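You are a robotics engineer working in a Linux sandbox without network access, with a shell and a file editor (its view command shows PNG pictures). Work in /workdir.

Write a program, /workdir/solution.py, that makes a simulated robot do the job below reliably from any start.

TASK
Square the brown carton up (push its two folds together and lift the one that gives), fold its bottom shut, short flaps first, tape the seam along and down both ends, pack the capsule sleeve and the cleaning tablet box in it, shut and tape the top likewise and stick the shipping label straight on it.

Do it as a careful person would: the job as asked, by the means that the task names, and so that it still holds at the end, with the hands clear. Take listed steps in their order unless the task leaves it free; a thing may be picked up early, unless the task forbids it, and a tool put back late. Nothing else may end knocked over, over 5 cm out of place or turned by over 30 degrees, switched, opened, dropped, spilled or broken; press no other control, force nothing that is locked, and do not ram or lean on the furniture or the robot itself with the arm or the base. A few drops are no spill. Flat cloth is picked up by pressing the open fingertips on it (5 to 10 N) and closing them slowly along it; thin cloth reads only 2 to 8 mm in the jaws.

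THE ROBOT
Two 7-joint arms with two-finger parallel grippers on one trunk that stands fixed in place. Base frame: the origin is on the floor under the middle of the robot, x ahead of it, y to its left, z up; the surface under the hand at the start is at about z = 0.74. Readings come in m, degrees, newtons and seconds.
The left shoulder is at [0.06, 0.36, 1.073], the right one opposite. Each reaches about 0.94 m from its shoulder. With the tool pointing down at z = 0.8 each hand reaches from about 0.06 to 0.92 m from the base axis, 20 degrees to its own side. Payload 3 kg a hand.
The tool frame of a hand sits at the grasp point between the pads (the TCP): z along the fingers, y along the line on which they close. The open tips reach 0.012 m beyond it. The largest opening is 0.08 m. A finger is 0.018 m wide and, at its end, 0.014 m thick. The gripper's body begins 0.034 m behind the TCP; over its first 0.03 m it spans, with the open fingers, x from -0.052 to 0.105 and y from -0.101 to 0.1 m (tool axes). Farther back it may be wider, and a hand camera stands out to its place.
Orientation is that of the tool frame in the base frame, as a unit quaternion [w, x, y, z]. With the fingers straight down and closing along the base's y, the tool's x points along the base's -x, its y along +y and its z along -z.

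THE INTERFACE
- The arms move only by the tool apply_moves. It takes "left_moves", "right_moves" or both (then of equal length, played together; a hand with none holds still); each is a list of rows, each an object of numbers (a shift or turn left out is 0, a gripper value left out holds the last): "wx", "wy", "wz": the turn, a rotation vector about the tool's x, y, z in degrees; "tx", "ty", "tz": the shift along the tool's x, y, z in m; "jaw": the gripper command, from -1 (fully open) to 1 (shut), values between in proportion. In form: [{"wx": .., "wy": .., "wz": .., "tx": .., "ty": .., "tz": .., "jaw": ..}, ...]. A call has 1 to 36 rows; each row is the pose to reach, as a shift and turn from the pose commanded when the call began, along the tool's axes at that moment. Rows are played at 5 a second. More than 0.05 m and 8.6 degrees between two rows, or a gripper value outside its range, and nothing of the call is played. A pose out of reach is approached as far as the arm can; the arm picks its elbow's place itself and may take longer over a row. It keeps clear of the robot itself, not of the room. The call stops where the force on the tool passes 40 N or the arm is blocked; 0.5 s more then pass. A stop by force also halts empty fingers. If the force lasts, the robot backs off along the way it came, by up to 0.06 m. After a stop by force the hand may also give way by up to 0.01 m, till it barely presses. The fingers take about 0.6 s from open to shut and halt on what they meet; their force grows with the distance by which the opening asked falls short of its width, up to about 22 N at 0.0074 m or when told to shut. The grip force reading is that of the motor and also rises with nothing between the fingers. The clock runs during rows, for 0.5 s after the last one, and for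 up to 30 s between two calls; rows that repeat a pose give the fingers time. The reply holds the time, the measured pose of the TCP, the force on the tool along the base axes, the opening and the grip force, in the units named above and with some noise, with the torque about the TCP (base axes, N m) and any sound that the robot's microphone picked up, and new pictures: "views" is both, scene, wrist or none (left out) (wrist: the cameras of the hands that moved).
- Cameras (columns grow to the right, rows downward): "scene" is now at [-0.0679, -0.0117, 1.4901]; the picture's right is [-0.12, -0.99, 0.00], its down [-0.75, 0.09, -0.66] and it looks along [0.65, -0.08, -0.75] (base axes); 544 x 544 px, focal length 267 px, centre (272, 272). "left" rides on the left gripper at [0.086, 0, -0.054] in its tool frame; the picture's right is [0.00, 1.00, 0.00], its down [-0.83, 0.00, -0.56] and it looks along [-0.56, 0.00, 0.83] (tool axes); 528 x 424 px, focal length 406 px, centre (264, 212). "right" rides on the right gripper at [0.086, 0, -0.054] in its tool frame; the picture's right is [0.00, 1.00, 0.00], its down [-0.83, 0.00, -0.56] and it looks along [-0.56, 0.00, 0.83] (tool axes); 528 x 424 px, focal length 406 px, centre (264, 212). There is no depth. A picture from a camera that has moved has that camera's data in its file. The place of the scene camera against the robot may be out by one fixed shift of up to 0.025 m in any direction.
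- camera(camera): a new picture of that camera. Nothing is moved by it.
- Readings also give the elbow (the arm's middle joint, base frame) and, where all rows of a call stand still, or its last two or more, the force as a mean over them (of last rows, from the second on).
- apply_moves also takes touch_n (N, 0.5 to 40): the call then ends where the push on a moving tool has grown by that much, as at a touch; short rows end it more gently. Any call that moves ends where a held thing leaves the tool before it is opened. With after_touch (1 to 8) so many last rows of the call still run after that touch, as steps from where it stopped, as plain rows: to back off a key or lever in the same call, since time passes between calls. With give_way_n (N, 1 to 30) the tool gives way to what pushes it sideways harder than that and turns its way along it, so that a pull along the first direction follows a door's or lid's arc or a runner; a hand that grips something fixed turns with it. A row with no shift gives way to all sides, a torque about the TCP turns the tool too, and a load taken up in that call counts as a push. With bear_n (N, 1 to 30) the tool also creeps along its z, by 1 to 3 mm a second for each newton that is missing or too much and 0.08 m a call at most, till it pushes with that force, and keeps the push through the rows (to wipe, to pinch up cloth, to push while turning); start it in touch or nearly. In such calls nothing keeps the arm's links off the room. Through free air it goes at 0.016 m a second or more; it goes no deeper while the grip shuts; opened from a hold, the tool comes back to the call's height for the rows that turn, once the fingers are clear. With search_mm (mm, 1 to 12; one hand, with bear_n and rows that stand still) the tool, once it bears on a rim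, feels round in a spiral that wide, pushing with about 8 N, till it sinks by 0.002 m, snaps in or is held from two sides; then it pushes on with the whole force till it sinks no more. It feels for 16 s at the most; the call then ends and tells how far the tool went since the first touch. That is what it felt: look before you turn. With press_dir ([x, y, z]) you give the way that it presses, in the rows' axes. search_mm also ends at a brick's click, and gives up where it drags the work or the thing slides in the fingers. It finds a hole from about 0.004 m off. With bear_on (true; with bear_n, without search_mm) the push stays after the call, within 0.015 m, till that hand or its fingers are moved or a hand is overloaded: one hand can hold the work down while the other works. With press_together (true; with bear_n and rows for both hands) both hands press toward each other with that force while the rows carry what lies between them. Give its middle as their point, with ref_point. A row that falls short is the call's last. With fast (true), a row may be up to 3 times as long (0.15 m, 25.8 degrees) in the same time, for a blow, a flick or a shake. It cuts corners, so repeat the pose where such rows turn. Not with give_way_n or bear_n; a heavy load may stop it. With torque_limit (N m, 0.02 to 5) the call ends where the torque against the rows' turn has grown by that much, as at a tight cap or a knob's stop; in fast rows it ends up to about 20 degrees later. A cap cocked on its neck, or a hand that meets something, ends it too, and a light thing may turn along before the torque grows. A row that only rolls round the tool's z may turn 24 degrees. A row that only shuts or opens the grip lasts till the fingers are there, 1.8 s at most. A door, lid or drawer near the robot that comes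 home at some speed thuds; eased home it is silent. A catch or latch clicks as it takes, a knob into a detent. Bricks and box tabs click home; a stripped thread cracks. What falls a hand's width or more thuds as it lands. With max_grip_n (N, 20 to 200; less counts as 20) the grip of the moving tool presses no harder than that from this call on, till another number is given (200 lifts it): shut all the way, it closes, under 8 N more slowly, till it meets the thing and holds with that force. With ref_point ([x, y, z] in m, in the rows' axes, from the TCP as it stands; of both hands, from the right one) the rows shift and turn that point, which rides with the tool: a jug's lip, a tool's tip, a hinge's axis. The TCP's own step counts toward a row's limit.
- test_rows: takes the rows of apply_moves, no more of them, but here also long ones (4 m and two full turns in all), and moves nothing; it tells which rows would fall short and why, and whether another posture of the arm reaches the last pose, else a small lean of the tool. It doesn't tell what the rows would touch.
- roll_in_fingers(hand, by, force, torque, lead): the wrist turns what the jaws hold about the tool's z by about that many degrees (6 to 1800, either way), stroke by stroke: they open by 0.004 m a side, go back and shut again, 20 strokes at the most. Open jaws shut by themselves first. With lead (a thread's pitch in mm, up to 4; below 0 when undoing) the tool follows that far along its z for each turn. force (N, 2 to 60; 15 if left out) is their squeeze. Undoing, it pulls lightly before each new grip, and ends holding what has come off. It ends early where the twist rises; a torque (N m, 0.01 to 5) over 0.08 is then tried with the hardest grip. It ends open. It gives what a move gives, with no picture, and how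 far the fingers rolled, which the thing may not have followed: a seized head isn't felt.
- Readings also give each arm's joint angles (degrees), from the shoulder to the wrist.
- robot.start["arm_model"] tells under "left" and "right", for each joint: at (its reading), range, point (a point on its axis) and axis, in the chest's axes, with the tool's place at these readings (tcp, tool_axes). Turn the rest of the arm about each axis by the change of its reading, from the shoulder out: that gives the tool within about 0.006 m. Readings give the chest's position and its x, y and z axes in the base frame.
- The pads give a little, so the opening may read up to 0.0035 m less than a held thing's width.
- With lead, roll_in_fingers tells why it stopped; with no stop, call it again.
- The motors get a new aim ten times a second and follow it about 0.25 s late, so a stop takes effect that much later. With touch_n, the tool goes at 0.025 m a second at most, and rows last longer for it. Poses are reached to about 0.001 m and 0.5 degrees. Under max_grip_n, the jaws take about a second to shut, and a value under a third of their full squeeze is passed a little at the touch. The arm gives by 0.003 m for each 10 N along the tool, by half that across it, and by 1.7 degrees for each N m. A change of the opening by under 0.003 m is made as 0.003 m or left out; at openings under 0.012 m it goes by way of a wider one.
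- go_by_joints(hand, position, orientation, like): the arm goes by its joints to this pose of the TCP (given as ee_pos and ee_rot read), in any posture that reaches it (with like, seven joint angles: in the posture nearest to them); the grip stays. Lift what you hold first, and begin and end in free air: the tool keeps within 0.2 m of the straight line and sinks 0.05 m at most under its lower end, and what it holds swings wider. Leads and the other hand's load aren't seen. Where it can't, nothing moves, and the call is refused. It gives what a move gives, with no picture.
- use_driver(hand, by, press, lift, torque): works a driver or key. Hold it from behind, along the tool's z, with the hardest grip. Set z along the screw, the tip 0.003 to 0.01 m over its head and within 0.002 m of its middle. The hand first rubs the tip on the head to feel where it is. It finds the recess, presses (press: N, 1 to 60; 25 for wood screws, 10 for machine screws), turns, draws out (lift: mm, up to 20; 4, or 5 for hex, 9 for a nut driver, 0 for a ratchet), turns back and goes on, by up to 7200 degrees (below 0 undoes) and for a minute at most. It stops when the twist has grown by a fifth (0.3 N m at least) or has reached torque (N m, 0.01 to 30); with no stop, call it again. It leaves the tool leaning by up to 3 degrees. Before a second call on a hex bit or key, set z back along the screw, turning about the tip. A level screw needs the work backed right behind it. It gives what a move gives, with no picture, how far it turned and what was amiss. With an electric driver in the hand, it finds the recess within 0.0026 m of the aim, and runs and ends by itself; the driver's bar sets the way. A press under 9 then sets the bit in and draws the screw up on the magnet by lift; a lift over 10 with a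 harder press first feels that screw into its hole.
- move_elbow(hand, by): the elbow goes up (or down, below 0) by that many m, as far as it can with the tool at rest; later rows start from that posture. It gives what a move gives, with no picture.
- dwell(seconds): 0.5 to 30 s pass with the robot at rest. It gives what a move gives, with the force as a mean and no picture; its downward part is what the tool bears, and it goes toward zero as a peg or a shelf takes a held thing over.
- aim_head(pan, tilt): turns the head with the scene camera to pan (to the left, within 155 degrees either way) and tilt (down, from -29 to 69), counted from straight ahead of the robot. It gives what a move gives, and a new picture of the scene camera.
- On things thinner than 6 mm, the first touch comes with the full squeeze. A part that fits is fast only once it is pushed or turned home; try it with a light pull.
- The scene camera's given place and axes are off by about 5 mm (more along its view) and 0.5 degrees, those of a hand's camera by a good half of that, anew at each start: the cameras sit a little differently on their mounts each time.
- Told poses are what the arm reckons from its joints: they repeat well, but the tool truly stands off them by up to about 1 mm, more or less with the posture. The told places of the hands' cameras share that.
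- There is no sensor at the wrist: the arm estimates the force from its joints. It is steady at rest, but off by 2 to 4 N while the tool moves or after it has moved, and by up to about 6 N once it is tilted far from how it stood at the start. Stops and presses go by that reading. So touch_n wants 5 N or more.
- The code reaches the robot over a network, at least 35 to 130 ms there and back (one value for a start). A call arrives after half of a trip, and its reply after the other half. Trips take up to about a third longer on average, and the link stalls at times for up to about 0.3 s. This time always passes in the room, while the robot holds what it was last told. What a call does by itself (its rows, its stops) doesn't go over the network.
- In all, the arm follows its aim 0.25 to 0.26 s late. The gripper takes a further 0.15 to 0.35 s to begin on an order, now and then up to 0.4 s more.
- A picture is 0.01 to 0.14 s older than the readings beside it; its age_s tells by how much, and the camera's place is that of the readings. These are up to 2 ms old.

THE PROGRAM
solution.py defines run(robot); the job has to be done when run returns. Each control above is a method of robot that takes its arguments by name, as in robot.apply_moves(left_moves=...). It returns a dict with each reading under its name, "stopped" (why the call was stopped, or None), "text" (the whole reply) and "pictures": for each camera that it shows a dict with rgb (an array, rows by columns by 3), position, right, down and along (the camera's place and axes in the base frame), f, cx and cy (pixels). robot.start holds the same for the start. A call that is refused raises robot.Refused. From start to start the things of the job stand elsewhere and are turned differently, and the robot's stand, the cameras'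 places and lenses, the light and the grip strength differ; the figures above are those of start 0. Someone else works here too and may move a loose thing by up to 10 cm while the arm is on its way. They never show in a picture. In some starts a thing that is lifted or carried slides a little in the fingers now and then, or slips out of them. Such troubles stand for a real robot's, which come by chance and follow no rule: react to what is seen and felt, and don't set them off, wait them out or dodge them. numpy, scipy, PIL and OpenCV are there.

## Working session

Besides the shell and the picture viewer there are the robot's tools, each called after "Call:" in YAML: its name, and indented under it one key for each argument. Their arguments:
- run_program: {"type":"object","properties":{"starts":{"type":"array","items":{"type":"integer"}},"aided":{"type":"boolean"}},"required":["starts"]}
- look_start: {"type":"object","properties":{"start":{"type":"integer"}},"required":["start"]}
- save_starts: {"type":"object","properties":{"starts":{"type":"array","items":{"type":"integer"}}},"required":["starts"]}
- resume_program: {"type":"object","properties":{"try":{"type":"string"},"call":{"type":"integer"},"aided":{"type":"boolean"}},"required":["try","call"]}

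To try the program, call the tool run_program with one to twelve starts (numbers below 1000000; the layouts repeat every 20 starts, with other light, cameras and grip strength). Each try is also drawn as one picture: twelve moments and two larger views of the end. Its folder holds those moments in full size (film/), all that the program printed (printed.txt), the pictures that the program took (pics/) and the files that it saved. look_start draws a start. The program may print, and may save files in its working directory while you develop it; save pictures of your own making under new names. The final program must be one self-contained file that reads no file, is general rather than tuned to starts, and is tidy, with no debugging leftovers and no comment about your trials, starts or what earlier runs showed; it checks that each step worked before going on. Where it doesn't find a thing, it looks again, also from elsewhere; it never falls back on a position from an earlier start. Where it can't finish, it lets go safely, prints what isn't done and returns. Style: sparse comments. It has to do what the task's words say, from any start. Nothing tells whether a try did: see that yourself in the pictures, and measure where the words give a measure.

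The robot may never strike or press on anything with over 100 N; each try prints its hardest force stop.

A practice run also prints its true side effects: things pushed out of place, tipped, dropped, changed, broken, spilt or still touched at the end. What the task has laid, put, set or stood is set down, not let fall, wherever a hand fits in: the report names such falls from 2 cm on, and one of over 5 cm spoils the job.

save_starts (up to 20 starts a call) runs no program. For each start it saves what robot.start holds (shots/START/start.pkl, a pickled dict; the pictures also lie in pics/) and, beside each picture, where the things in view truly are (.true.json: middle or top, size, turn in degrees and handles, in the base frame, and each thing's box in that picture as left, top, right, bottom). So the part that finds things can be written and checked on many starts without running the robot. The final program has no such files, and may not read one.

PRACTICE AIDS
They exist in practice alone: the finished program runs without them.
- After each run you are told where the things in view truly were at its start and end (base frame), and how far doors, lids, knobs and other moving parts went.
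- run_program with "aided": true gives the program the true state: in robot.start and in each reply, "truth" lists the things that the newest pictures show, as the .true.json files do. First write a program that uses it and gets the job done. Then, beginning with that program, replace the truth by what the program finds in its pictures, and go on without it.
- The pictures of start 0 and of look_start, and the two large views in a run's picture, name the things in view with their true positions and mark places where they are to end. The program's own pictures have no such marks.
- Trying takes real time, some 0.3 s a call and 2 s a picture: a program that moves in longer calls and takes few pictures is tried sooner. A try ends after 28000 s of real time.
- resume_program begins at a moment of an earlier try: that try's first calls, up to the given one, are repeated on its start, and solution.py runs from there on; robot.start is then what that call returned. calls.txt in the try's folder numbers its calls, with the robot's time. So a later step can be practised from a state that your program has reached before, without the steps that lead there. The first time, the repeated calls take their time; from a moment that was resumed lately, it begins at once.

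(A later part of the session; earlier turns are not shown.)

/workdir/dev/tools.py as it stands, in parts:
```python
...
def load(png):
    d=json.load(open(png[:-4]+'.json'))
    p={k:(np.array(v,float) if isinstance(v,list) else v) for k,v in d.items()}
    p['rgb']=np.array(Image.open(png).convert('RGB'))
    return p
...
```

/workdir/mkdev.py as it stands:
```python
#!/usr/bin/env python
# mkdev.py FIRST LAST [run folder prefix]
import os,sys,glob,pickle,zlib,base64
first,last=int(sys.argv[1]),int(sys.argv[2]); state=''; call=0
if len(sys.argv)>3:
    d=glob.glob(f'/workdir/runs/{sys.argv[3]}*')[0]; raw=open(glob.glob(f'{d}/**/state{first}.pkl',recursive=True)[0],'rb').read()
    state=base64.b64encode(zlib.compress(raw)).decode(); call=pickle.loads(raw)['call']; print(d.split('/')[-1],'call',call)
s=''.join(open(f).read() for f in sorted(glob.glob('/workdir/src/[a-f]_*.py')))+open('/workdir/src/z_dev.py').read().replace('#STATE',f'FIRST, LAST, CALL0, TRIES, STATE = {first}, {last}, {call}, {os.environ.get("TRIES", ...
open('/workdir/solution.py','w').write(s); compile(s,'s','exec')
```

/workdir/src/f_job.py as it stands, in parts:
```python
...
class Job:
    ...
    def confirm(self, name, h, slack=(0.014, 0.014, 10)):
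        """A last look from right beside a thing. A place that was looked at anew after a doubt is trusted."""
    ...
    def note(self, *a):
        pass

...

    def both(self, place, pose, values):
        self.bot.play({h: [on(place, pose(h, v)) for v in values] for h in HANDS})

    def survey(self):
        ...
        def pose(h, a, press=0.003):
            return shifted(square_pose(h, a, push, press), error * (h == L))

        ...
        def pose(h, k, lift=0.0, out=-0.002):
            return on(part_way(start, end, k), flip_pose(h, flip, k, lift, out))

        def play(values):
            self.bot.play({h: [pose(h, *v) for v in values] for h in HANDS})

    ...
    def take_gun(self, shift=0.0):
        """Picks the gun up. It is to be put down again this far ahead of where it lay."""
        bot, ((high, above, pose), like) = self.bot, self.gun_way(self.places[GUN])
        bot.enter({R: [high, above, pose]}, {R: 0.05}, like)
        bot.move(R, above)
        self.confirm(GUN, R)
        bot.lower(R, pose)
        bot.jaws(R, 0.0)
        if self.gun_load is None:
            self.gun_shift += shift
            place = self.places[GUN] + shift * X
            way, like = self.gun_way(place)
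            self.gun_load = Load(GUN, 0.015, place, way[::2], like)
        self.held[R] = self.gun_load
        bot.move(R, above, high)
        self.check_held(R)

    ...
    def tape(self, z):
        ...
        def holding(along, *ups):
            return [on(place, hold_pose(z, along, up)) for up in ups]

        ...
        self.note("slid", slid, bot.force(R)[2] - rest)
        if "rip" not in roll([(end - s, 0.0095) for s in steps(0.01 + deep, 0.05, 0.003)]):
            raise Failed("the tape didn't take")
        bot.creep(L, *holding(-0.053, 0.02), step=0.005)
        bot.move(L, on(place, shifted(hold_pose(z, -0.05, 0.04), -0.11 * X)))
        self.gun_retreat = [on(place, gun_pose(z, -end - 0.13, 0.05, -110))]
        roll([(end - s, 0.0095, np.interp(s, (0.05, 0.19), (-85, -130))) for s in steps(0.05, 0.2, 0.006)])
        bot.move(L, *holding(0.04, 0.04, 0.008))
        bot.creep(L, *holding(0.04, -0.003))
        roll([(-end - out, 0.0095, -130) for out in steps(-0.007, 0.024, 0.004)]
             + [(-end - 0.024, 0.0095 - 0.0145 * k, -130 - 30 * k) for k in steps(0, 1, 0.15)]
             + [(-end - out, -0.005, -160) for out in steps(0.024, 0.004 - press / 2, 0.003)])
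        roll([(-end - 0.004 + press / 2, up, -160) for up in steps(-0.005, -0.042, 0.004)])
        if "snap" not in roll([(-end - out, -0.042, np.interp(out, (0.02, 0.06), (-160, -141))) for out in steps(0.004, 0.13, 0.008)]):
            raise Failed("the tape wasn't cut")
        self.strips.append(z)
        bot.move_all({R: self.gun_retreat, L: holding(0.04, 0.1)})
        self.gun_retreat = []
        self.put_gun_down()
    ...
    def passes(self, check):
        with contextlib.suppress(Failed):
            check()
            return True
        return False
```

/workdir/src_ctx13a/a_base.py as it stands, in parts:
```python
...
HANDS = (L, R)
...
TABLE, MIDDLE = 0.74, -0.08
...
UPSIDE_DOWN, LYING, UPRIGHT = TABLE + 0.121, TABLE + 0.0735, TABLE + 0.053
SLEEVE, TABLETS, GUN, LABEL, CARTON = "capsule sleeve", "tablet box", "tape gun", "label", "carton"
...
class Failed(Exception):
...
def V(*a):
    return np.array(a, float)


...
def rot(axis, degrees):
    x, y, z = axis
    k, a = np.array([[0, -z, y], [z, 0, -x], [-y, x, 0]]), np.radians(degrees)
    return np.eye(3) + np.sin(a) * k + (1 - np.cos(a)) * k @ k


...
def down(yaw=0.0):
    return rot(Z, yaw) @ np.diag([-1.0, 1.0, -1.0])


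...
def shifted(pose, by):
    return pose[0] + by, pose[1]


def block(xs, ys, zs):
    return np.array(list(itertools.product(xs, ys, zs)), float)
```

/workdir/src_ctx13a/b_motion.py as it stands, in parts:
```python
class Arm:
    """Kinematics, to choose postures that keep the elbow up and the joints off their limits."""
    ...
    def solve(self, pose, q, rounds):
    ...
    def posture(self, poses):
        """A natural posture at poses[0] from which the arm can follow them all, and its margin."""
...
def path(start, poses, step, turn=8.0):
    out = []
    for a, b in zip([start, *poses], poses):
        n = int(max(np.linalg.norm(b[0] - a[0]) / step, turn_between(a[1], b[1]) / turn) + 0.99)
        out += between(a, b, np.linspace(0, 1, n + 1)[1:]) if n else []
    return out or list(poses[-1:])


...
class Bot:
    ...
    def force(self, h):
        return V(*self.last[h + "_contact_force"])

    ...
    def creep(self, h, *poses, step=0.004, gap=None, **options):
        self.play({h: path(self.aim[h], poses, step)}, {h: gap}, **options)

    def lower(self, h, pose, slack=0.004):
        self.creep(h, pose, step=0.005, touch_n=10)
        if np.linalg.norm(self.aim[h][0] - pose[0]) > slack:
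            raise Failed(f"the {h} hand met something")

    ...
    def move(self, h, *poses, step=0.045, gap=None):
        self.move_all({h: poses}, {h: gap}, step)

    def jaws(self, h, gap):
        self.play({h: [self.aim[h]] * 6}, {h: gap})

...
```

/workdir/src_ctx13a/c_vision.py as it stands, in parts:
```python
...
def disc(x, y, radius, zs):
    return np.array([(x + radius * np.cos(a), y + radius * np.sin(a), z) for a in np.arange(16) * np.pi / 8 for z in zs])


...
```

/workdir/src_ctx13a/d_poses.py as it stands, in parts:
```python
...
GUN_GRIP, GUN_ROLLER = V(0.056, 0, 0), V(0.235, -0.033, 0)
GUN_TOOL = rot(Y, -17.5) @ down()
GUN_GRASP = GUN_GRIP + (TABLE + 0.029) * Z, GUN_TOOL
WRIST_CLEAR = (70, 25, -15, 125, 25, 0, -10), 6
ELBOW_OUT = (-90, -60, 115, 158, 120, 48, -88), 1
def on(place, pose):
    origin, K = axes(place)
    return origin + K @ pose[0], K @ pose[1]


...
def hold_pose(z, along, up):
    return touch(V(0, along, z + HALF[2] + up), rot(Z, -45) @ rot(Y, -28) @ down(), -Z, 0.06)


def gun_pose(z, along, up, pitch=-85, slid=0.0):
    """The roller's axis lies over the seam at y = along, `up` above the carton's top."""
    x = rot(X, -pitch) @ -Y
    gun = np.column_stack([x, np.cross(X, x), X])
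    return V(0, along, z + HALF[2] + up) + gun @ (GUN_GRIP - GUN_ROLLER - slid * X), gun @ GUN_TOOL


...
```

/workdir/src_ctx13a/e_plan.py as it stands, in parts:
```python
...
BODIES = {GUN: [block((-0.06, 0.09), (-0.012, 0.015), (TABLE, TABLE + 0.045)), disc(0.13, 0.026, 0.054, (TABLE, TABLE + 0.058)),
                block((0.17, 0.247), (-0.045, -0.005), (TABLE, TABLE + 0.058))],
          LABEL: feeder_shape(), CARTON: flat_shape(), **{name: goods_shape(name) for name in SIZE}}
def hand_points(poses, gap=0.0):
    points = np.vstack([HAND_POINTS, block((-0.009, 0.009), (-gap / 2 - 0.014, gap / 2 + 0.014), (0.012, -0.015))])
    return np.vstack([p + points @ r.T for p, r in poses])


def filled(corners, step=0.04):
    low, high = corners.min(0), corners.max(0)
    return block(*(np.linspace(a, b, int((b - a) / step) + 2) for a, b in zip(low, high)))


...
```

```bash
cd /workdir && python - <<'EOF'
import re
p='src/f_job.py'; s=open(p).read()
s=s.replace('''    def both(self, place, pose, values):
        self.bot.play({h: [on(place, pose(h, v)) for v in values] for h in HANDS})
''','''    def both(self, place, pose, values, retry=True):
        """Both hands follow pose(h, value). If a jolt stops them, they go on once from where they are."""
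        paths = {h: [on(place, pose(h, v)) for v in values] for h in HANDS}
        try:
            self.bot.play(paths)
        except Failed:
            if not retry:
                raise
            reached = np.argmin([np.linalg.norm(at - self.bot.aim[R][0]) for at, _ in paths[R]])
            self.both(place, pose, values[reached:], False)
''')
s=s.replace('''        self.confirm(GUN, R)
        bot.lower(R, pose)
        bot.jaws(R, 0.0)
''','''        self.confirm(GUN, R)
        for roll in (0, -16, 16):
            grasp = on(self.places[GUN], (GUN_GRASP[0], rot(X, roll) @ GUN_TOOL))
            bot.play({R: path(bot.aim[R], [shifted(grasp, 0.05 * Z)], 0.02)})
            if self.passes(partial(bot.lower, R, grasp)):
                break
        else:
            raise Failed("the hand doesn't get down to the tape gun")
        bot.jaws(R, 0.0)
''')
s=s.replace('''        bot.creep(L, *holding(0.04, -0.003))
''','''        bot.creep(L, *holding(0.04, -0.003))
        self.note("hold2", bot.force(L))
''')
open(p,'w').write(s)
EOF
sed -n '/def take_gun/,/def put_gun/p' src/f_job.py; python - <<'EOF'
import sys; sys.path.insert(0,'/workdir/dev')
exec(open('/workdir/src/a_base.py').read())
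for roll in (-16,16):
    r=rot(X,roll)@rot(Y,-17.5)@down()
    print(roll,'wrist dir',(-r[:,2]).round(2),'slab end at -y z:', min((r@V(0,s*0.1,-0.034) for s in (-1,1)),key=lambda v:v[1]).round(3))
EOF
```

```text
    def take_gun(self, shift=0.0):
        """Picks the gun up. It is to be put down again this far ahead of where it lay."""
        bot, ((high, above, pose), like) = self.bot, self.gun_way(self.places[GUN])
        bot.enter({R: [high, above, pose]}, {R: 0.05}, like)
        bot.move(R, above)
        self.confirm(GUN, R)
        for roll in (0, -16, 16):
            grasp = on(self.places[GUN], (GUN_GRASP[0], rot(X, roll) @ GUN_TOOL))
            bot.play({R: path(bot.aim[R], [shifted(grasp, 0.05 * Z)], 0.02)})
            if self.passes(partial(bot.lower, R, grasp)):
                break
        else:
            raise Failed("the hand doesn't get down to the tape gun")
        bot.jaws(R, 0.0)
        if self.gun_load is None:
            self.gun_shift += shift
            place = self.places[GUN] + shift * X
            way, like = self.gun_way(place)
            self.gun_load = Load(GUN, 0.015, place, way[::2], like)
        self.held[R] = self.gun_load
        bot.move(R, above, high)
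        self.check_held(R)

    def put_gun_down(self):
-16 wrist dir [-0.3   0.26  0.92] slab end at -y z: [-0.01  -0.087  0.059]
16 wrist dir [-0.3  -0.26  0.92] slab end at -y z: [-0.01  -0.105  0.004]
```

```bash
cd /workdir && python - <<'EOF'
p='src/f_job.py'; s=open(p).read()
s=s.replace('''        bot.move(R, above)
        self.confirm(GUN, R)
        for roll in (0, -16, 16):
            grasp = on(self.places[GUN], (GUN_GRASP[0], rot(X, roll) @ GUN_TOOL))
            bot.play({R: path(bot.aim[R], [shifted(grasp, 0.05 * Z)], 0.02)})
            if self.passes(partial(bot.lower, R, grasp)):
''','''        for roll in (0, -16, 16):
            pose = on(self.places[GUN], gun_grasp(roll))
            bot.move(R, shifted(pose, 0.05 * Z))
            self.confirm(GUN, R)
            if self.passes(partial(bot.lower, R, pose)):
''')
s=s.replace('GUN_GRASP','gun_grasp()')
open(p,'w').write(s)
p='src/d_poses.py'; s=open(p).read()
s=s.replace('GUN_GRASP = GUN_GRIP + (TABLE + 0.029) * Z, GUN_TOOL\n','')
s=s.replace('''def gun_pose(z,''','''def gun_grasp(roll=0):
    return GUN_GRIP + (TABLE + 0.029) * Z, rot(X, roll) @ GUN_TOOL


def gun_pose(z,''')
open(p,'w').write(s)
EOF
grep -n GUN_GRASP -r src dev/*.py | head; ./mkdev.py 6 7 117_start408
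```

```text
dev/k10.py:8:    pose=on(gun,GUN_GRASP); above=shifted(pose,0.05*Z); high=shifted(pose,V(max(0.04,0.49-pose[0][0]),0,0.24))
dev/k11.py:9:    return nose+r@(GUN_GRASP[0]-nose)+up*Z+fw*X, r@GUN_GRASP[1]
dev/k12.py:10:    pose=on(gun,GUN_GRASP); above=shifted(pose,0.05*Z); high=shifted(pose,V(max(0.04,0.49-pose[0][0]),0,0.24))
dev/k13.py:7:    pose=on(gun,GUN_GRASP); above=shifted(pose,0.05*Z); high=shifted(pose,V(max(0.04,0.49-pose[0][0]),0,0.24))
dev/k7.py:10:    pose=on(gun,GUN_GRASP); high=shifted(pose,GUN_LIFT)
dev/k9.py:14:    pose=on(gun,GUN_GRASP); above=shifted(pose,0.05*Z)
dev/p4.py:22:    print(Room(job.clutter).clearance(placed(hand_points([GUN_GRASP],0.05),job.places[GUN])),Room(job.clutter).clearance(placed(np.vstack(BODIES[GUN]),job.places[GUN])))
117_start408 call 118
```

Call:
resume_program:
  try: "117_start408"
  call: 118
  aided: true

```text
start 408: the program ran to its end; ended at 583 s after 138 calls; force stops 0; side effects: none; picture: runs/120_start408/film.png
truly, at the start (base frame, m): brown carton middle [0.406, 0.029, 0.742], turned -99.0 degrees; capsule sleeve middle [0.59, 0.075, 0.76], turned 122.0 degrees; brown carton inside top [0.362, 0.036, 0.813], turned -99.0 degrees; cleaning tablet box middle [0.684, -0.082, 0.757], turned 78.0 degrees; shipping label middle [0.585, 0.302, 0.815], turned -95.0 degrees; brown carton back top flap middle [0.47, -0.122, 0.751], turned to 0.0 degrees (shut 90.0, open 0.0); red tape gun middle [0.546, -0.328, 0.769], turned 4.0 degrees; brown carton front top flap middle [0.491, 0.016, 0.742], turned to 0.0 degrees (shut 90.0, open 0.0); brown carton back wall middle [0.385, -0.109, 0.751], turned to 178.0 degrees (shut 90.0, open 0.0); brown carton left top flap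 middle [0.492, 0.046, 0.748], turned to 0.0 degrees (shut 90.0, open 0.0); label feeder middle [0.611, 0.3, 0.777], turned -95.0 degrees; brown carton left wall middle [0.411, 0.059, 0.748], turned to 2.0 degrees (shut 90.0, open 0.0); long dark post middle [0.615, 0.505, 0.832], turned -90.0 degrees; leaflet middle [0.866, 0.085, 0.873], turned -97.0 degrees; brown carton back bottom flap middle [0.3, -0.096, 0.751], turned to 0.0 degrees (shut 90.0, open 0.0); long dark post middle [0.615, 0.555, 0.832], turned -90.0 degrees
truly, at the end (base frame, m): brown carton middle [0.382, -0.041, 0.861], turned -94.0 degrees; capsule sleeve middle [0.481, 0.399, 0.76], turned -90.0 degrees; brown carton inside top [0.453, -0.046, 0.906], turned -94.0 degrees; cleaning tablet box middle [0.359, 0.359, 0.757], turned 60.0 degrees; shipping label middle [0.585, 0.302, 0.815], turned -95.0 degrees; folded orange t-shirt middle [0.522, -0.535, 0.791], turned -90.0 degrees; red tape gun middle [0.462, -0.34, 0.791], turned 98.0 degrees; folded orange t-shirt middle [0.522, -0.54, 0.771], turned -89.0 degrees; folded orange t-shirt middle [0.521, -0.534, 0.75], turned -91.0 degrees; long dark post middle [0.615, 0.505, 0.832], turned -90.0 degrees; label feeder middle [0.611, 0.3, 0.777], turned -95.0 degrees; brass thumb nut middle [0.535, 0.51, 0.75], turned -90.0 degrees; long dark post middle [0.615, 0.555, 0.832], turned -90.0 degrees; brown carton left bottom flap middle [0.456, 0.017, 0.909], turned to 89.4 degrees (shut 90.0, open 0.0); brown carton right bottom flap middle [0.45, -0.115, 0.906], turned to 92.9 degrees (shut 90.0, open 0.0); brass thumb nut middle [0.535, 0.565, 0.75], turned -90.0 degrees
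truly, parts that move: brown carton back top flap turns from 90 (shut) to 0 (open) degrees: 0 at the start, 0 to 1.7 on the way, 0.6 at the end; brown carton front top flap turns from 90 (shut) to 0 (open) degrees: 0 at the start, 0 to 1.5 on the way, 1.3 at the end; brown carton back wall turns from 90 (shut) to 0 (open) degrees: 178 at the start, 48.5 to 178 on the way, 92.7 at the end; brown carton left top flap turns from 90 (shut) to 0 (open) degrees: 0 at the start, 0 to 0 on the way, -0 at the end; brown carton left wall turns from 90 (shut) to 0 (open) degrees: 2 at the start, 2 to 131.5 on the way, 87.3 at the end; brown carton back bottom flap turns from 90 (shut) to 0 (open) degrees: 0 at the start, 0 to 90.3 on the way, 53.1 at the end; brown carton left bottom flap turns from 90 (shut) to 0 (open) degrees: 0 at the start, 0 to 147.5 on the way, 89.4 at the end; brown carton front bottom flap turns from 90 (shut) to 0 (open) degrees: 0 at the start, 0 to 90.3 on the way, 53.1 at the end
2 -0.035 [-0.5 85.  50. ] m0.92 err 1 1 -0.5 bb53 bt0 bw93 lb90 lw87
  tap 0.455 -0.350 [4.8] m0.66 err 0 1 0.8 
  confirm car [0 5 1] 0.6621
  hold [ 75 16 -22 134 26  4 -16] [-1 0 10] 0.0000
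  confirm tap [-4 0 0] 0.8416
  ! 201 right hand out of reach, approached as far as the arm can: row 18 (row 18: the arm is stretched; short by 0.018 m and 7.0 degrees)
Trouble in the step 'tape the bottom': the right arm fell short
  TROUBLE c201 ['tape', 'move', 'move_all', 'play']
[(array([ 0.454, -0.09 ,  0.928]), [74.7, 15.9, -22.1, 134.2, 25.5, 3.5, -15.7]), (array([0.512, 0.124, 1.065]), [31.8, 58.1, 15.6, 33.0, 19.4, 122.1, 50.4])]
  ! 205 heard: thud
  SLID 205 gun [-36.  17.  11.] [ 89. -55. 236.] 92.0 145
  SLID 206 gun [ 89. -55. 236.] [-80. 119. 270.] 98.0 162
  car 0.448 -0.031 [ 1.8 85.  50. ] m0.92 err 0 1 0.1 bb53 bt1 bw93 lb90 lw87
  SLID 215 gun [-80. 119. 270.] [-240.   29.   52.] 98.0 162
  SLID 216 gun [-240.   29.   52.] [-230.    3.  -43.] 98.0 162
  confirm car [-1 -8 0] 0.8481
  SLID 218 gun [-230.    3.  -43.] [-172.  -12. -103.] 98.0 162
  SLID 219 gun [-172.  -12. -103.] [-181.  -15. -118.] 98.0 162
  SLID 220 gun [-181.  -15. -118.] [-171.   16. -107.] 98.0 162
  SLID 221 gun [-171.   16. -107.] [-283.   48.   19.] 98.0 162
  SLID 222 gun [-283.   48.   19.] [-81. 119. 269.] 98.0 162
  car 0.455 -0.049 [-5. 85. 50.] m0.92 err 2 1 -1.1 bb53 bt1 bw93 lb89 lw87
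  tap 0.493 -0.325 [-113.3] m0.34 err 35 107 -31.3 
  ! refused go_by_joints left it found no way there; nothing moved
  ! 228 left hand out of reach, approached as far as the arm can: row 4 (row 4: the arm is stretched; short by 0.021 m and 5.0 degrees)
Trouble in the step 'tape the bottom': the left arm fell short
  TROUBLE c228 ['tape', 'locate', 'search', 'look', 'alone', 'enter', 'turn_joints', 'move', 'move_all', 'play']
[(array([ 0.528, -0.251,  1.029]), [44.2, 62.6, 11.1, 27.1, 9.3, 96.2, 60.7]), (array([ 0.384, -0.459,  1.06 ]), [-6.8, -37.8, -9.5, 155.1, -6.7, 63.0, -11.5])]
  ! 232 the left wrist leant on something, up to 50 N
  ! 233 the left wrist leant on something, up to 18 N
  car 0.455 -0.049 [-4.4 85.  50. ] m0.92 err 2 1 -0.5 bb53 bw93 lb89 lw87
  tap 0.349 -0.480 [-1.2] m0.26 err -109 -48 80.8 
Trouble in the step 'tape the bottom': the tape gun wasn't found
  TROUBLE c253 ['tape', 'locate', 'search']
[(array([0.379, 0.361, 1.061]), [6.1, -42.3, -5.9, 158.2, -4.4, 63.8, 4.1]), (array([ 0.578, -0.144,  1.059]), [11.4, 9.6, 8.2, 106.6, 10.0, 75.6, 12.6])]
GAVE UP 6
```

```bash
cd /workdir; cut -c1-200 runs/120_start408/log.txt | head -70; sed -n '/^6 tape/,/confirm tap/p' runs/117_start408/log.txt | head -3; sed -n 1,30p runs/117_start408/log.txt | cut -c1-160
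```

```text
6 tape the bottom t0 c118
  tap 0.454 -0.351 [4.4] m0.68 err -0 1 0.4 
  J 124 l 9 -42 -9 158 -6 64 5 > 52 -26 -23 155 1 23 -22 low 1.04 lamp 0.17
  confirm car [0 4 0] 0.7022
  hold [ 54 16 -3 133 10  3 -10] [ 0 -1 9] 0.0000
  confirm tap [-2 0 0] 0.8288
  ! 135 stopped in row 6 (right hand): the held thing left the tool; the commanded pose is now the measured 
  TROUBLE c135 ['tape', 'take_gun', 'move', 'move_all', 'play', 'take']
[(array([ 0.455, -0.103,  0.932]), [54.2, 15.2, -3.3, 133.3, 10.2, 3.1, -9.4]), (array([ 0.536, -0.347,  0.946]), [-7.7, -5.3, 9.9, 152.5, 6.0, 15.2, -7.5])]
  J 140 l 57 3 -7 133 3 16 -3 > -2 -42 2 158 2 64 -2 low 1.01 lamp 0.13
  J 144 l -2 -42 2 158 2 64 -2 > 34 -19 -2 140 13 69 22 low 1.04 lamp 0.11
  car 0.455 -0.042 [-3.1 85.  50. ] m0.92 err 1 0 -0.6 bb53 bt1 bw93 lb90 lw87
  tap 0.575 -0.355 [20.5] m0.23 err 109 29 12.5 
  tap 0.466 -0.383 [8.] m0.74 err -0 1 0.0 
  J 154 l 16 -43 -15 158 -11 65 10 > 60 -28 -32 155 -13 23 -10 low 1.04 lamp 0.17
  confirm car [1 6 0] 0.7291
  hold [ 65 16 -13 134 19  3 -14] [-2 1 10] 0.1000
  confirm tap [ 0.   0.  -0.375] 0.8155
  ! 166 right hand out of reach, approached as far as the arm can: row 18 (row 18: the arm is stretched; short by 0.009 m and 4.0 degrees)
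  TROUBLE c166 ['tape', 'move', 'move_all', 'play']
[(array([ 0.454, -0.097,  0.929]), [65.3, 15.6, -13.3, 133.7, 19.1, 3.1, -13.4]), (array([0.516, 0.119, 1.067]), [27.1, 63.0, 30.0, 28.1, 11.8, 124.5, 57.3])]
  ! 168 left hand out of reach, approached as far as the arm can: row 7 (row 7: the arm would meet the other arm; short by 0.005 m and 0.0 degrees)
  J 170 r 25 60 30 35 12 121 56 > 1 -23 0 155 2 31 -4 low 1.02 lamp 0.03
  J 178 l 73 3 -24 134 2 15 0 > -2 -42 2 158 2 63 -2 low 1.00 lamp 0.13
  J 181 l -2 -42 2 158 2 63 -2 > 34 -20 -2 140 14 69 22 low 1.04 lamp 0.11
  car 0.452 -0.035 [-0.5 85.  50. ] m0.92 err 1 1 -0.5 bb53 bt0 bw93 lb90 lw87
  tap 0.455 -0.350 [4.8] m0.66 err 0 1 0.8 
  J 189 l 16 -43 -15 158 -11 65 9 > 69 -31 -42 154 -28 24 4 low 1.04 lamp 0.17
  confirm car [0 5 1] 0.6621
  hold [ 75 16 -22 134 26  4 -16] [-1 0 10] 0.0000
  confirm tap [-4 0 0] 0.8416
  ! 201 right hand out of reach, approached as far as the arm can: row 18 (row 18: the arm is stretched; short by 0.018 m and 7.0 degrees)
  TROUBLE c201 ['tape', 'move', 'move_all', 'play']
[(array([ 0.454, -0.09 ,  0.928]), [74.7, 15.9, -22.1, 134.2, 25.5, 3.5, -15.7]), (array([0.512, 0.124, 1.065]), [31.8, 58.1, 15.6, 33.0, 19.4, 122.1, 50.4])]
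  ! 205 heard: thud
  J 205 r 32 57 16 36 20 121 50 > 4 -14 3 140 0 42 5 low 1.04 lamp 0.02
  SLID 205 gun [-36.  17.  11.] [ 89. -55. 236.] 92.0 145
  SLID 206 gun [ 89. -55. 236.] [-80. 119. 270.] 98.0 162
  J 208 l 88 1 -40 134 -3 17 6 > -2 -42 2 158 2 64 -1 low 1.01 lamp 0.13
  J 211 l -2 -42 2 158 2 64 -1 > 33 -20 -2 140 14 69 22 low 1.04 lamp 0.12
  car 0.448 -0.031 [ 1.8 85.  50. ] m0.92 err 0 1 0.1 bb53 bt1 bw93 lb90 lw87
  SLID 215 gun [-80. 119. 270.] [-240.   29.   52.] 98.0 162
  SLID 216 gun [-240.   29.   52.] [-230.    3.  -43.] 98.0 162
  confirm car [-1 -8 0] 0.8481
  SLID 218 gun [-230.    3.  -43.] [-172.  -12. -103.] 98.0 162
  SLID 219 gun [-172.  -12. -103.] [-181.  -15. -118.] 98.0 162
  SLID 220 gun [-181.  -15. -118.] [-171.   16. -107.] 98.0 162
  SLID 221 gun [-171.   16. -107.] [-283.   48.   19.] 98.0 162
  SLID 222 gun [-283.   48.   19.] [-81. 119. 269.] 98.0 162
  car 0.455 -0.049 [-5. 85. 50.] m0.92 err 2 1 -1.1 bb53 bt1 bw93 lb89 lw87
  tap 0.493 -0.325 [-113.3] m0.34 err 35 107 -31.3 
  ! refused go_by_joints left it found no way there; nothing moved
  ! 228 left hand out of reach, approached as far as the arm can: row 4 (row 4: the arm is stretched; short by 0.021 m and 5.0 degrees)
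  TROUBLE c228 ['tape', 'locate', 'search', 'look', 'alone', 'enter', 'turn_joints', 'move', 'move_all', 'play']
[(array([ 0.528, -0.251,  1.029]), [44.2, 62.6, 11.1, 27.1, 9.3, 96.2, 60.7]), (array([ 0.384, -0.459,  1.06 ]), [-6.8, -37.8, -9.5, 155.1, -6.7, 63.0, -11.5])]
  ! 232 the left wrist leant on something, up to 50 N
  J 232 l 44 63 12 26 9 97 61 > 25 24 12 78 3 84 37 low 1.01 lamp -0.04
  ! 233 the left wrist leant on something, up to 18 N
  car 0.455 -0.049 [-4.4 85.  50. ] m0.92 err 2 1 -0.5 bb53 bw93 lb89 lw87
  tap 0.349 -0.480 [-1.2] m0.26 err -109 -48 80.8 
  TROUBLE c253 ['tape', 'locate', 'search']
[(array([0.379, 0.361, 1.061]), [6.1, -42.3, -5.9, 158.2, -4.4, 63.8, 4.1]), (array([ 0.578, -0.144,  1.059]), [11.4, 9.6, 8.2, 106.6, 10.0, 75.6, 12.6])]
GAVE UP 6
6 tape the bottom t333 c118
  tap 0.454 -0.351 [4.3] m0.74 err -0 1 0.3 
  J 124 l 10 -42 -9 158 -7 64 6 > 52 -26 -23 155 1 23 -23 low 1.04 lamp 0.17
0 look the table over t0 c0
1 make room t9 c8
  tab 0.685 -0.081 [77.7] m0.99 err 1 1 -0.3 
  take left [  0.68  -0.08 257.69] 14 14 0.0274 [   0.36    0.36 -120.  ]
  J 14 l -3 -42 2 158 2 64 -2 > 31 -12 -4 143 17 32 90 low 1.01 lamp 0.12
  confirm tab [-1 -2 0] 0.9819
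  grip 0.0433 23.2000
  cap 0.590 0.074 [-58.3] m0.89 err 0 -1 -0.3 
  take left [  0.59   0.07 121.69] 0 0 0.0212 [  0.48   0.4  -90.  ]
  confirm cap [ 0.  -0.75 0. ] 0.9807
  grip 0.0372 15.5000
  SLID 31 cap [ 1.  1. 15.] [ 1. -0. 22.] -90.0 0
  ! 32 stopped in row 7 (left hand): the force on the tool changed by as much as was asked; the commanded p
  edge 0.282 bench [ 0.455 -0.05  -5.   ] flat [ 0.51   0.016 20.   ]
2 square the carton up t80 c34
  car 0.397 -0.043 [-7.9] m0.98 err 1 -3 0.7 bb0 bt0 bw178 lb0 lt0 lw2
  confirm car [0. 0. 0.] 1.0000
  car 0.506 0.008 [16.2] m0.97 err 1 -2 -0.0 bb0 bt0 bw178 lb0 lt0 lw2
  confirm car [0. 0. 0.] 0.9999
  car 0.508 0.014 [19.] m0.97 err 0 -2 -0.2 bb0 bt0 bw178 lb0 lt0 lw2
  J 52 l 47 -2 -13 126 14 65 23 > 20 -22 2 149 8 48 -55 low 1.01 lamp 0.06
  confirm car [-3 -6 0] 0.6324
  ! 57 stopped in row 13 (left hand): the force on the tool changed by as much as was asked; the commanded 
  push 0.0005 0.0180 [-7 18 -2]
  J 74 r 19 -14 -10 140 3 54 -12 > -16 -38 -2 156 -1 62 -16 low 1.02 lamp 0.95
  J 77 l -139 47 137 166 -4 39 -63 > 26 -11 2 132 14 70 18 low 0.83 lamp 0.06
  car 0.504 0.021 [18.6  0. ] m0.96 err -2 2 -0.6 bb0 bt0 bw92 lb-0 lt-0 lw88
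3 stand it bottom up t188 c79
  confirm car [ 1 -2 -1] 0.7795
  car 0.457 -0.050 [-6.7  0.   0. ] m0.76 err 1 -0 -1.3 bb0 bw93 lb-0 lw87
```

View /workdir/runs/120_start408/film.png

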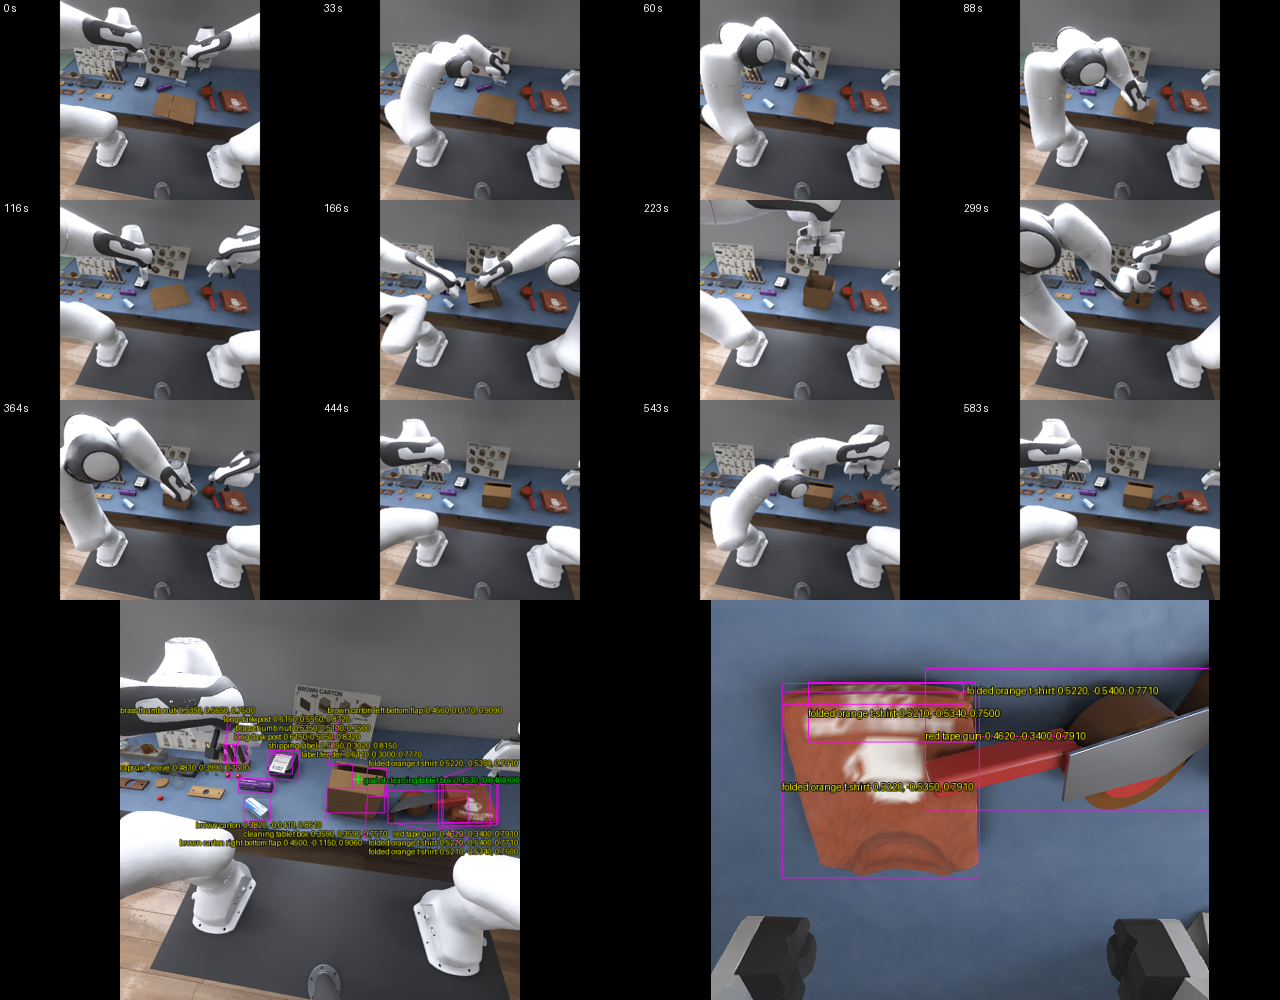

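```bash
cd /workdir && cat dev/h.py | head -40; cat > dev/k14.py <<'EOF'
import glob,pickle,sys
exec(''.join(open(f).read() for f in sorted(glob.glob('/workdir/src/[a-f]_*.py'))))
from scipy.spatial import cKDTree
np.set_printoptions(precision=3,suppress=True,linewidth=200)
st=pickle.load(open('/workdir/runs/117_start408/state6.pkl','rb'))['start']
arms={h:Arm(st['arm_model'][h],np.array(st['chest position'])) for h in HANDS}
g=np.vstack([filled(BODIES[GUN][0],0.015),filled(BODIES[GUN][2],0.012),disc(0.13,0.026,0.054,(TABLE,TABLE+0.03,TABLE+0.058))])
p0,r0=gun_grasp(); G=(g-p0)@r0
def boxdist(P,lo,hi): return np.linalg.norm(np.maximum(0,np.maximum(lo-P,P-hi)),axis=1).min()
def left_pts(z):
    p,r=hold_pose(z,-0.053,0)
    P=np.vstack([filled(block((-0.022,0.022),(-0.1,0.1),(-0.036,-0.11)),0.015),filled(block((0.05,0.108),(-0.013,0.013),(-0.05,-0.082)),0.015),disc(0,0,0.05,np.arange(-0.29,-0.11,0.02)),filled(block((-0.009,0.009),(-0.044,0.044),(0.012,-0.03)),0.015)])
    return p+P@r.T
def ev(z,ways,place):
    ways=[(V(x,y,zz),rot(Y,a)@GUN_TOOL) for x,y,zz,a in ways]+[gun_pose(z,0.15,0),gun_pose(z,0.138,-0.045)]
    tree=cKDTree(left_pts(z)); out=[]
    q=arms[R].posture([on(place,w) for w in ways])[0]
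    for i,(a,b) in enumerate(zip(ways,ways[1:])):
        ps=path(a,[b],0.01,3); c=l=9; el=180; xm=0; lamp=9; low=9
        for p,r in ps:
            P=p+G@r.T; H=np.vstack([hand_points([(p,r)]),p+disc(0,0,0.05,np.arange(-0.29,-0.11,0.03))@r.T])
            c=min(c,boxdist(np.vstack([P,H]),V(-0.0735,-0.1035,0),V(0.0735,0.1035,z+0.058))); l=min(l,tree.query(np.vstack([P,H]))[0].min())
            q,m=arms[R].solve(on(place,(p,r)),q,20); el=min(el,np.degrees(q[3])-3000*m); xm=max(xm,P[:,0].max()); low=min(low,P[:,2].min())
            lamp=min(lamp,1.39-H[:,2].max())
        out.append('leg%d carton %.3f left %.3f elbow %.0f xmax %.2f low %.2f lamp %.3f'%(i,c,l,el,xm,low,lamp))
    return out
if __name__=='__main__':
    arms[R].low[3]=np.radians(27)
    for ways in ([(0.12,-0.28,1.065,45),(0.11,0.07,1.065,45),(0.06,0.16,1.065,62)],
                 [(0.12,-0.28,1.065,45),(0.11,0.06,1.065,42),(0.035,0.15,1.065,52)],
                 [(0.12,-0.28,1.065,45),(0.11,0.06,1.065,42),(0.03,0.15,1.07,60)],
                 [(0.12,-0.28,1.065,45),(0.11,0.06,1.065,42),(0.045,0.14,1.065,50)],
                 [(0.12,-0.28,1.065,45),(0.11,0.06,1.065,42),(0.02,0.16,1.065,52)]):
        print(ways)
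        for z in (UPSIDE_DOWN,UPRIGHT):
            print('\n'.join('   '+s for s in ev(z,ways,V(0.455,-0.035,-1))));print()
EOF
python dev/k14.py
```

```text
# offline harness: from h import *
import sys,pickle,time,glob,json,os
from PIL import Image
for _f in sorted(glob.glob('/workdir/src/[a-f]_*.py')): exec(open(_f).read())
np.set_printoptions(precision=3, suppress=True, linewidth=200)
def pic(f):
    j=json.load(open(f[:-4]+'.json')); j['rgb']=np.array(Image.open(f).convert('RGB')); return j
def rundir(p): return glob.glob(f'/workdir/runs/{p}*')[0]
def pics(d,h): return sorted(glob.glob(f'{d}/pics/*_{h}.png'))
def state(d,k): return pickle.load(open(f'{d}/state{k}.pkl','rb'))
def lenses(d,k=1):
    out={}
    for h,v in state(d,k)['lenses'].items(): out[h]=Lens(); out[h].__dict__.update(v)
    return out
[(0.12, -0.28, 1.065, 45), (0.11, 0.07, 1.065, 45), (0.06, 0.16, 1.065, 62)]
   leg0 carton 0.100 left 0.027 elbow 69 xmax 0.28 low 0.91 lamp 0.045
   leg1 carton 0.030 left 0.042 elbow 12 xmax 0.26 low 0.88 lamp 0.047
   leg2 carton 0.018 left 0.064 elbow -149 xmax 0.16 low 0.88 lamp 0.089
   leg3 carton 0.021 left 0.037 elbow -131 xmax 0.03 low 0.85 lamp 0.175

   leg0 carton 0.148 left 0.050 elbow 69 xmax 0.28 low 0.91 lamp 0.045
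   leg1 carton 0.061 left 0.054 elbow 12 xmax 0.26 low 0.88 lamp 0.047
   leg2 carton 0.021 left 0.065 elbow -105 xmax 0.16 low 0.83 lamp 0.096
   leg3 carton 0.021 left 0.037 elbow -91 xmax 0.03 low 0.79 lamp 0.243

[(0.12, -0.28, 1.065, 45), (0.11, 0.06, 1.065, 42), (0.035, 0.15, 1.065, 52)]
   leg0 carton 0.104 left 0.022 elbow 75 xmax 0.28 low 0.91 lamp 0.040
   leg1 carton 0.031 left 0.030 elbow 67 xmax 0.26 low 0.90 lamp 0.041
   leg2 carton 0.011 left 0.054 elbow -149 xmax 0.17 low 0.89 lamp 0.062
   leg3 carton 0.021 left 0.037 elbow -131 xmax 0.03 low 0.85 lamp 0.175

   leg0 carton 0.154 left 0.046 elbow 75 xmax 0.28 low 0.91 lamp 0.040
   leg1 carton 0.072 left 0.036 elbow 67 xmax 0.26 low 0.90 lamp 0.041
   leg2 carton 0.017 left 0.058 elbow -105 xmax 0.17 low 0.83 lamp 0.068
   leg3 carton 0.021 left 0.037 elbow -91 xmax 0.03 low 0.79 lamp 0.243

[(0.12, -0.28, 1.065, 45), (0.11, 0.06, 1.065, 42), (0.03, 0.15, 1.07, 60)]
   leg0 carton 0.104 left 0.022 elbow 75 xmax 0.28 low 0.91 lamp 0.040
   leg1 carton 0.010 left 0.030 elbow 59 xmax 0.26 low 0.89 lamp 0.042
   leg2 carton 0.005 left 0.052 elbow -149 xmax 0.14 low 0.89 lamp 0.079
   leg3 carton 0.021 left 0.037 elbow -131 xmax 0.03 low 0.85 lamp 0.175

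   leg0 carton 0.154 left 0.046 elbow 75 xmax 0.28 low 0.91 lamp 0.040
   leg1 carton 0.047 left 0.038 elbow 59 xmax 0.26 low 0.89 lamp 0.042
   leg2 carton 0.017 left 0.051 elbow -105 xmax 0.14 low 0.83 lamp 0.085
   leg3 carton 0.021 left 0.037 elbow -91 xmax 0.03 low 0.79 lamp 0.243

[(0.12, -0.28, 1.065, 45), (0.11, 0.06, 1.065, 42), (0.045, 0.14, 1.065, 50)]
   leg0 carton 0.104 left 0.022 elbow 75 xmax 0.28 low 0.91 lamp 0.040
   leg1 carton 0.043 left 0.030 elbow 69 xmax 0.26 low 0.90 lamp 0.041
   leg2 carton 0.007 left 0.057 elbow -149 xmax 0.18 low 0.89 lamp 0.058
   leg3 carton 0.021 left 0.037 elbow -131 xmax 0.03 low 0.85 lamp 0.175

   leg0 carton 0.154 left 0.046 elbow 75 xmax 0.28 low 0.91 lamp 0.040
   leg1 carton 0.087 left 0.036 elbow 69 xmax 0.26 low 0.90 lamp 0.041
   leg2 carton 0.013 left 0.056 elbow -105 xmax 0.18 low 0.83 lamp 0.063
   leg3 carton 0.021 left 0.037 elbow -91 xmax 0.03 low 0.79 lamp 0.243

[(0.12, -0.28, 1.065, 45), (0.11, 0.06, 1.065, 42), (0.02, 0.16, 1.065, 52)]
   leg0 carton 0.104 left 0.022 elbow 75 xmax 0.28 low 0.91 lamp 0.040
   leg1 carton 0.022 left 0.029 elbow 69 xmax 0.26 low 0.90 lamp 0.041
   leg2 carton 0.016 left 0.052 elbow -149 xmax 0.15 low 0.89 lamp 0.062
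   leg3 carton 0.021 left 0.037 elbow -131 xmax 0.03 low 0.85 lamp 0.175

   leg0 carton 0.154 left 0.046 elbow 75 xmax 0.28 low 0.91 lamp 0.040
   leg1 carton 0.063 left 0.034 elbow 69 xmax 0.26 low 0.90 lamp 0.041
   leg2 carton 0.022 left 0.060 elbow -105 xmax 0.15 low 0.83 lamp 0.068
   leg3 carton 0.021 left 0.037 elbow -91 xmax 0.03 low 0.79 lamp 0.243
```

```bash
cd /workdir && for f in runs/{09,1}*_start*/log.txt; do n=$(echo $f | sed -E 's/.*start([0-9]+).*/\1/'); e=$(grep -E "^  edge" $f | cut -c1-70); [ -n "$e" ] && echo $((n%20)) $(echo $f | cut -d/ -f2) $e $(grep -E "^END|^GAVE" $f); done | sort -n; cat dev/p6.py | head -40
```

```text
0 100_start120 edge 0.282 bench [ 0.43 -0.16 -2. ] flat [ 0.43 -0.165 5. ] END 16
0 117_start400 edge 0.280 bench [ 0.435 -0.17 -2. ] flat [ 0.435 -0.172 3. ] END 16
1 100_start121 edge 0.230 bench [ 0.42 -0.06 -2. ] flat [0.415 0.015 5. ] END 16
1 107_start301 edge 0.232 bench [ 0.42 -0.05 -2. ] flat [ 0.438 -0.034 10. ] END 16
2 093_start102 edge 0.228 bench [ 0.44 -0.17 -2. ] flat [ 0.475 -0.18 20. ]
2 100_start122 edge 0.230 bench [ 0.44 -0.17 -2. ] flat [ 0.475 -0.18 20. ] END 16
2 117_start402 edge 0.232 bench [ 0.46 -0.17 1. ] flat [ 0.464 -0.169 20. ] END 16
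3 093_start103 edge 0.280 bench [ 0.42 -0.07 -5. ] flat [0.43 0.03 0. ]
3 094_start103 edge 0.280 bench [ 0.42 -0.07 -2. ] flat [0.43 0.03 0. ] END 17
3 117_start403 edge 0.282 bench [ 0.42 -0.07 -5. ] flat [ 0.434 0.009 -4. ] END 16
4 100_start124 edge 0.282 bench [ 0.42 -0.12 -2. ] flat [ 0.43 -0.075 10. ] END 16
4 117_start404 edge 0.282 bench [ 0.42 -0.11 -2. ] flat [ 0.43 -0.079 10. ] GAVE UP 2
5 114_start405 edge 0.282 bench [ 0.43 -0.1 -2. ] flat [ 0.43 -0.135 6. ] END 16
6 093_start106 edge 0.232 bench [ 0.43 -0.12 -2. ] flat [ 0.415 -0.135 5. ]
6 094_start106 edge 0.232 bench [ 0.43 -0.13 -2. ] flat [ 0.43 -0.135 5. ]
6 114_start406 edge 0.232 bench [ 0.43 -0.12 -2. ] flat [ 0.413 -0.141 6. ] END 16
7 107_start307 edge 0.232 bench [ 0.435 -0.13 -5. ] flat [ 0.437 -0.152 15. ] END 16
8 117_start408 edge 0.282 bench [ 0.455 -0.05 -5. ] flat [ 0.51 0.016 20. ] GAVE UP 6
9 114_start409 edge 0.230 bench [ 0.44 -0.11 4. ] flat [ 0.408 -0.074 5. ] END 16
9 117_start409 edge 0.230 bench [ 0.44 -0.11 4. ] flat [ 0.408 -0.074 5. ] END 16
10 114_start410 edge 0.280 bench [ 0.42 -0.08 -2. ] flat [ 0.445 -0.119 0. ] END 16
11 114_start411 edge 0.282 bench [ 0.42 -0.13 -2. ] flat [ 0.427 -0.17 5. ] END 16
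12 093_start112 edge 0.330 bench [ 0.43 -0.1 -2. ] flat [ 0.505 -0.051 10.25 ]
12 094_start112 edge 0.330 bench [ 0.43 -0.1 -2. ] flat [ 0.504 -0.052 10.25 ]
13 114_start413 edge 0.231 bench [ 0.44 -0.13 -2. ] flat [ 0.422 -0.101 3. ] END 16
14 114_start414 edge 0.282 bench [ 0.42 -0.09 -5. ] flat [ 0.444 -0.118 0.5 ] END 16
15 106_start215 edge 0.232 bench [ 0.44 -0.14 -2. ] flat [ 0.46 -0.15 20. ] END 16
15 107_start315 edge 0.230 bench [ 0.42 -0.15 -2. ] flat [ 0.408 -0.135 8. ] END 16
16 106_start216 edge 0.330 bench [ 0.425 -0.05 -2. ] flat [ 0.46 -0.015 5. ] END 16
17 094_start117 edge 0.280 bench [ 0.43 -0.11 -2. ] flat [ 0.415 -0.09 5. ] END 17
18 106_start218 edge 0.328 bench [ 0.465 -0.16 -2. ] flat [ 0.475 -0.18 15. ] END 16
19 106_start219 edge 0.330 bench [ 0.42 -0.07 -2. ] flat [ 0.43 -0.045 5. ] GAVE UP 1
19 107_start319 edge 0.330 bench [ 0.425 -0.07 -2. ] flat [ 0.459 -0.052 12. ] END 16
import sys; sys.argv=sys.argv[:1]; exec(open('/workdir/dev/p5.py').read().split("if __name__")[0])
class B: pass
for i in S:
    job=Job.__new__(Job); job.__dict__.update(S[i]); job.places=dict(job.places); job.gun_load=None; job.gun_shift=0; job.bot=B(); job.bot.arms=arms; job.blocked=set(); notes=[]
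    job.locate=lambda name: job.places[name]
    def take_gun(shift=0): job.places[GUN]=job.places[GUN]+shift*X; notes.append('gun %.2f'%shift)
    job.take_gun=take_gun; job.put_gun_down=lambda:None
    def take_goods(name,ways):
        w=first_in_reach(name,ways,arms); notes.append(f'{name[:3]} {w and (w.hand[0],w.lean,w.roll,round(w.cramped,3))} {w and w.goal.round(2)}'); job.n=name; return w
    job.take_goods=take_goods
    def set_down(h,place,*p): job.places[job.n]=place
    job.set_down=set_down
    t=time.time(); job.make_room(); flat=job.choose_flat(*SIZE); fixed=job.room(GUN,LABEL); start=job.places[CARTON]
    mn=lambda room,sw:'%d'%(1000*min(room.clearance(p) for p in sw))
    later=job.room(GUN,LABEL,TABLETS,extra=[solid(OPEN_CARTON,job.bench)]); later2=job.room(GUN,LABEL,extra=[solid(OPEN_CARTON,job.bench)])
    pk=[first_in_reach(n,packings(n,job.places[n],r,job.bench),arms) for n,r in ((SLEEVE,later),(TABLETS,later2))]
    print(i,job.bench,mn(fixed,bench_sweeps(job.bench)),flat,mn(fixed,opening_sweeps(start,flat,job.bench)),'goods',mn(job.room(*SIZE),bench_sweeps(job.bench)+opening_sweeps(start,flat,job.bench)),margins(flat,job.bench),*notes,'| pack',[w and (w.hand[0],w.roll,round(float(w.cramped),3)) for w in pk],'%.0fs'%(time.time()-t))
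```

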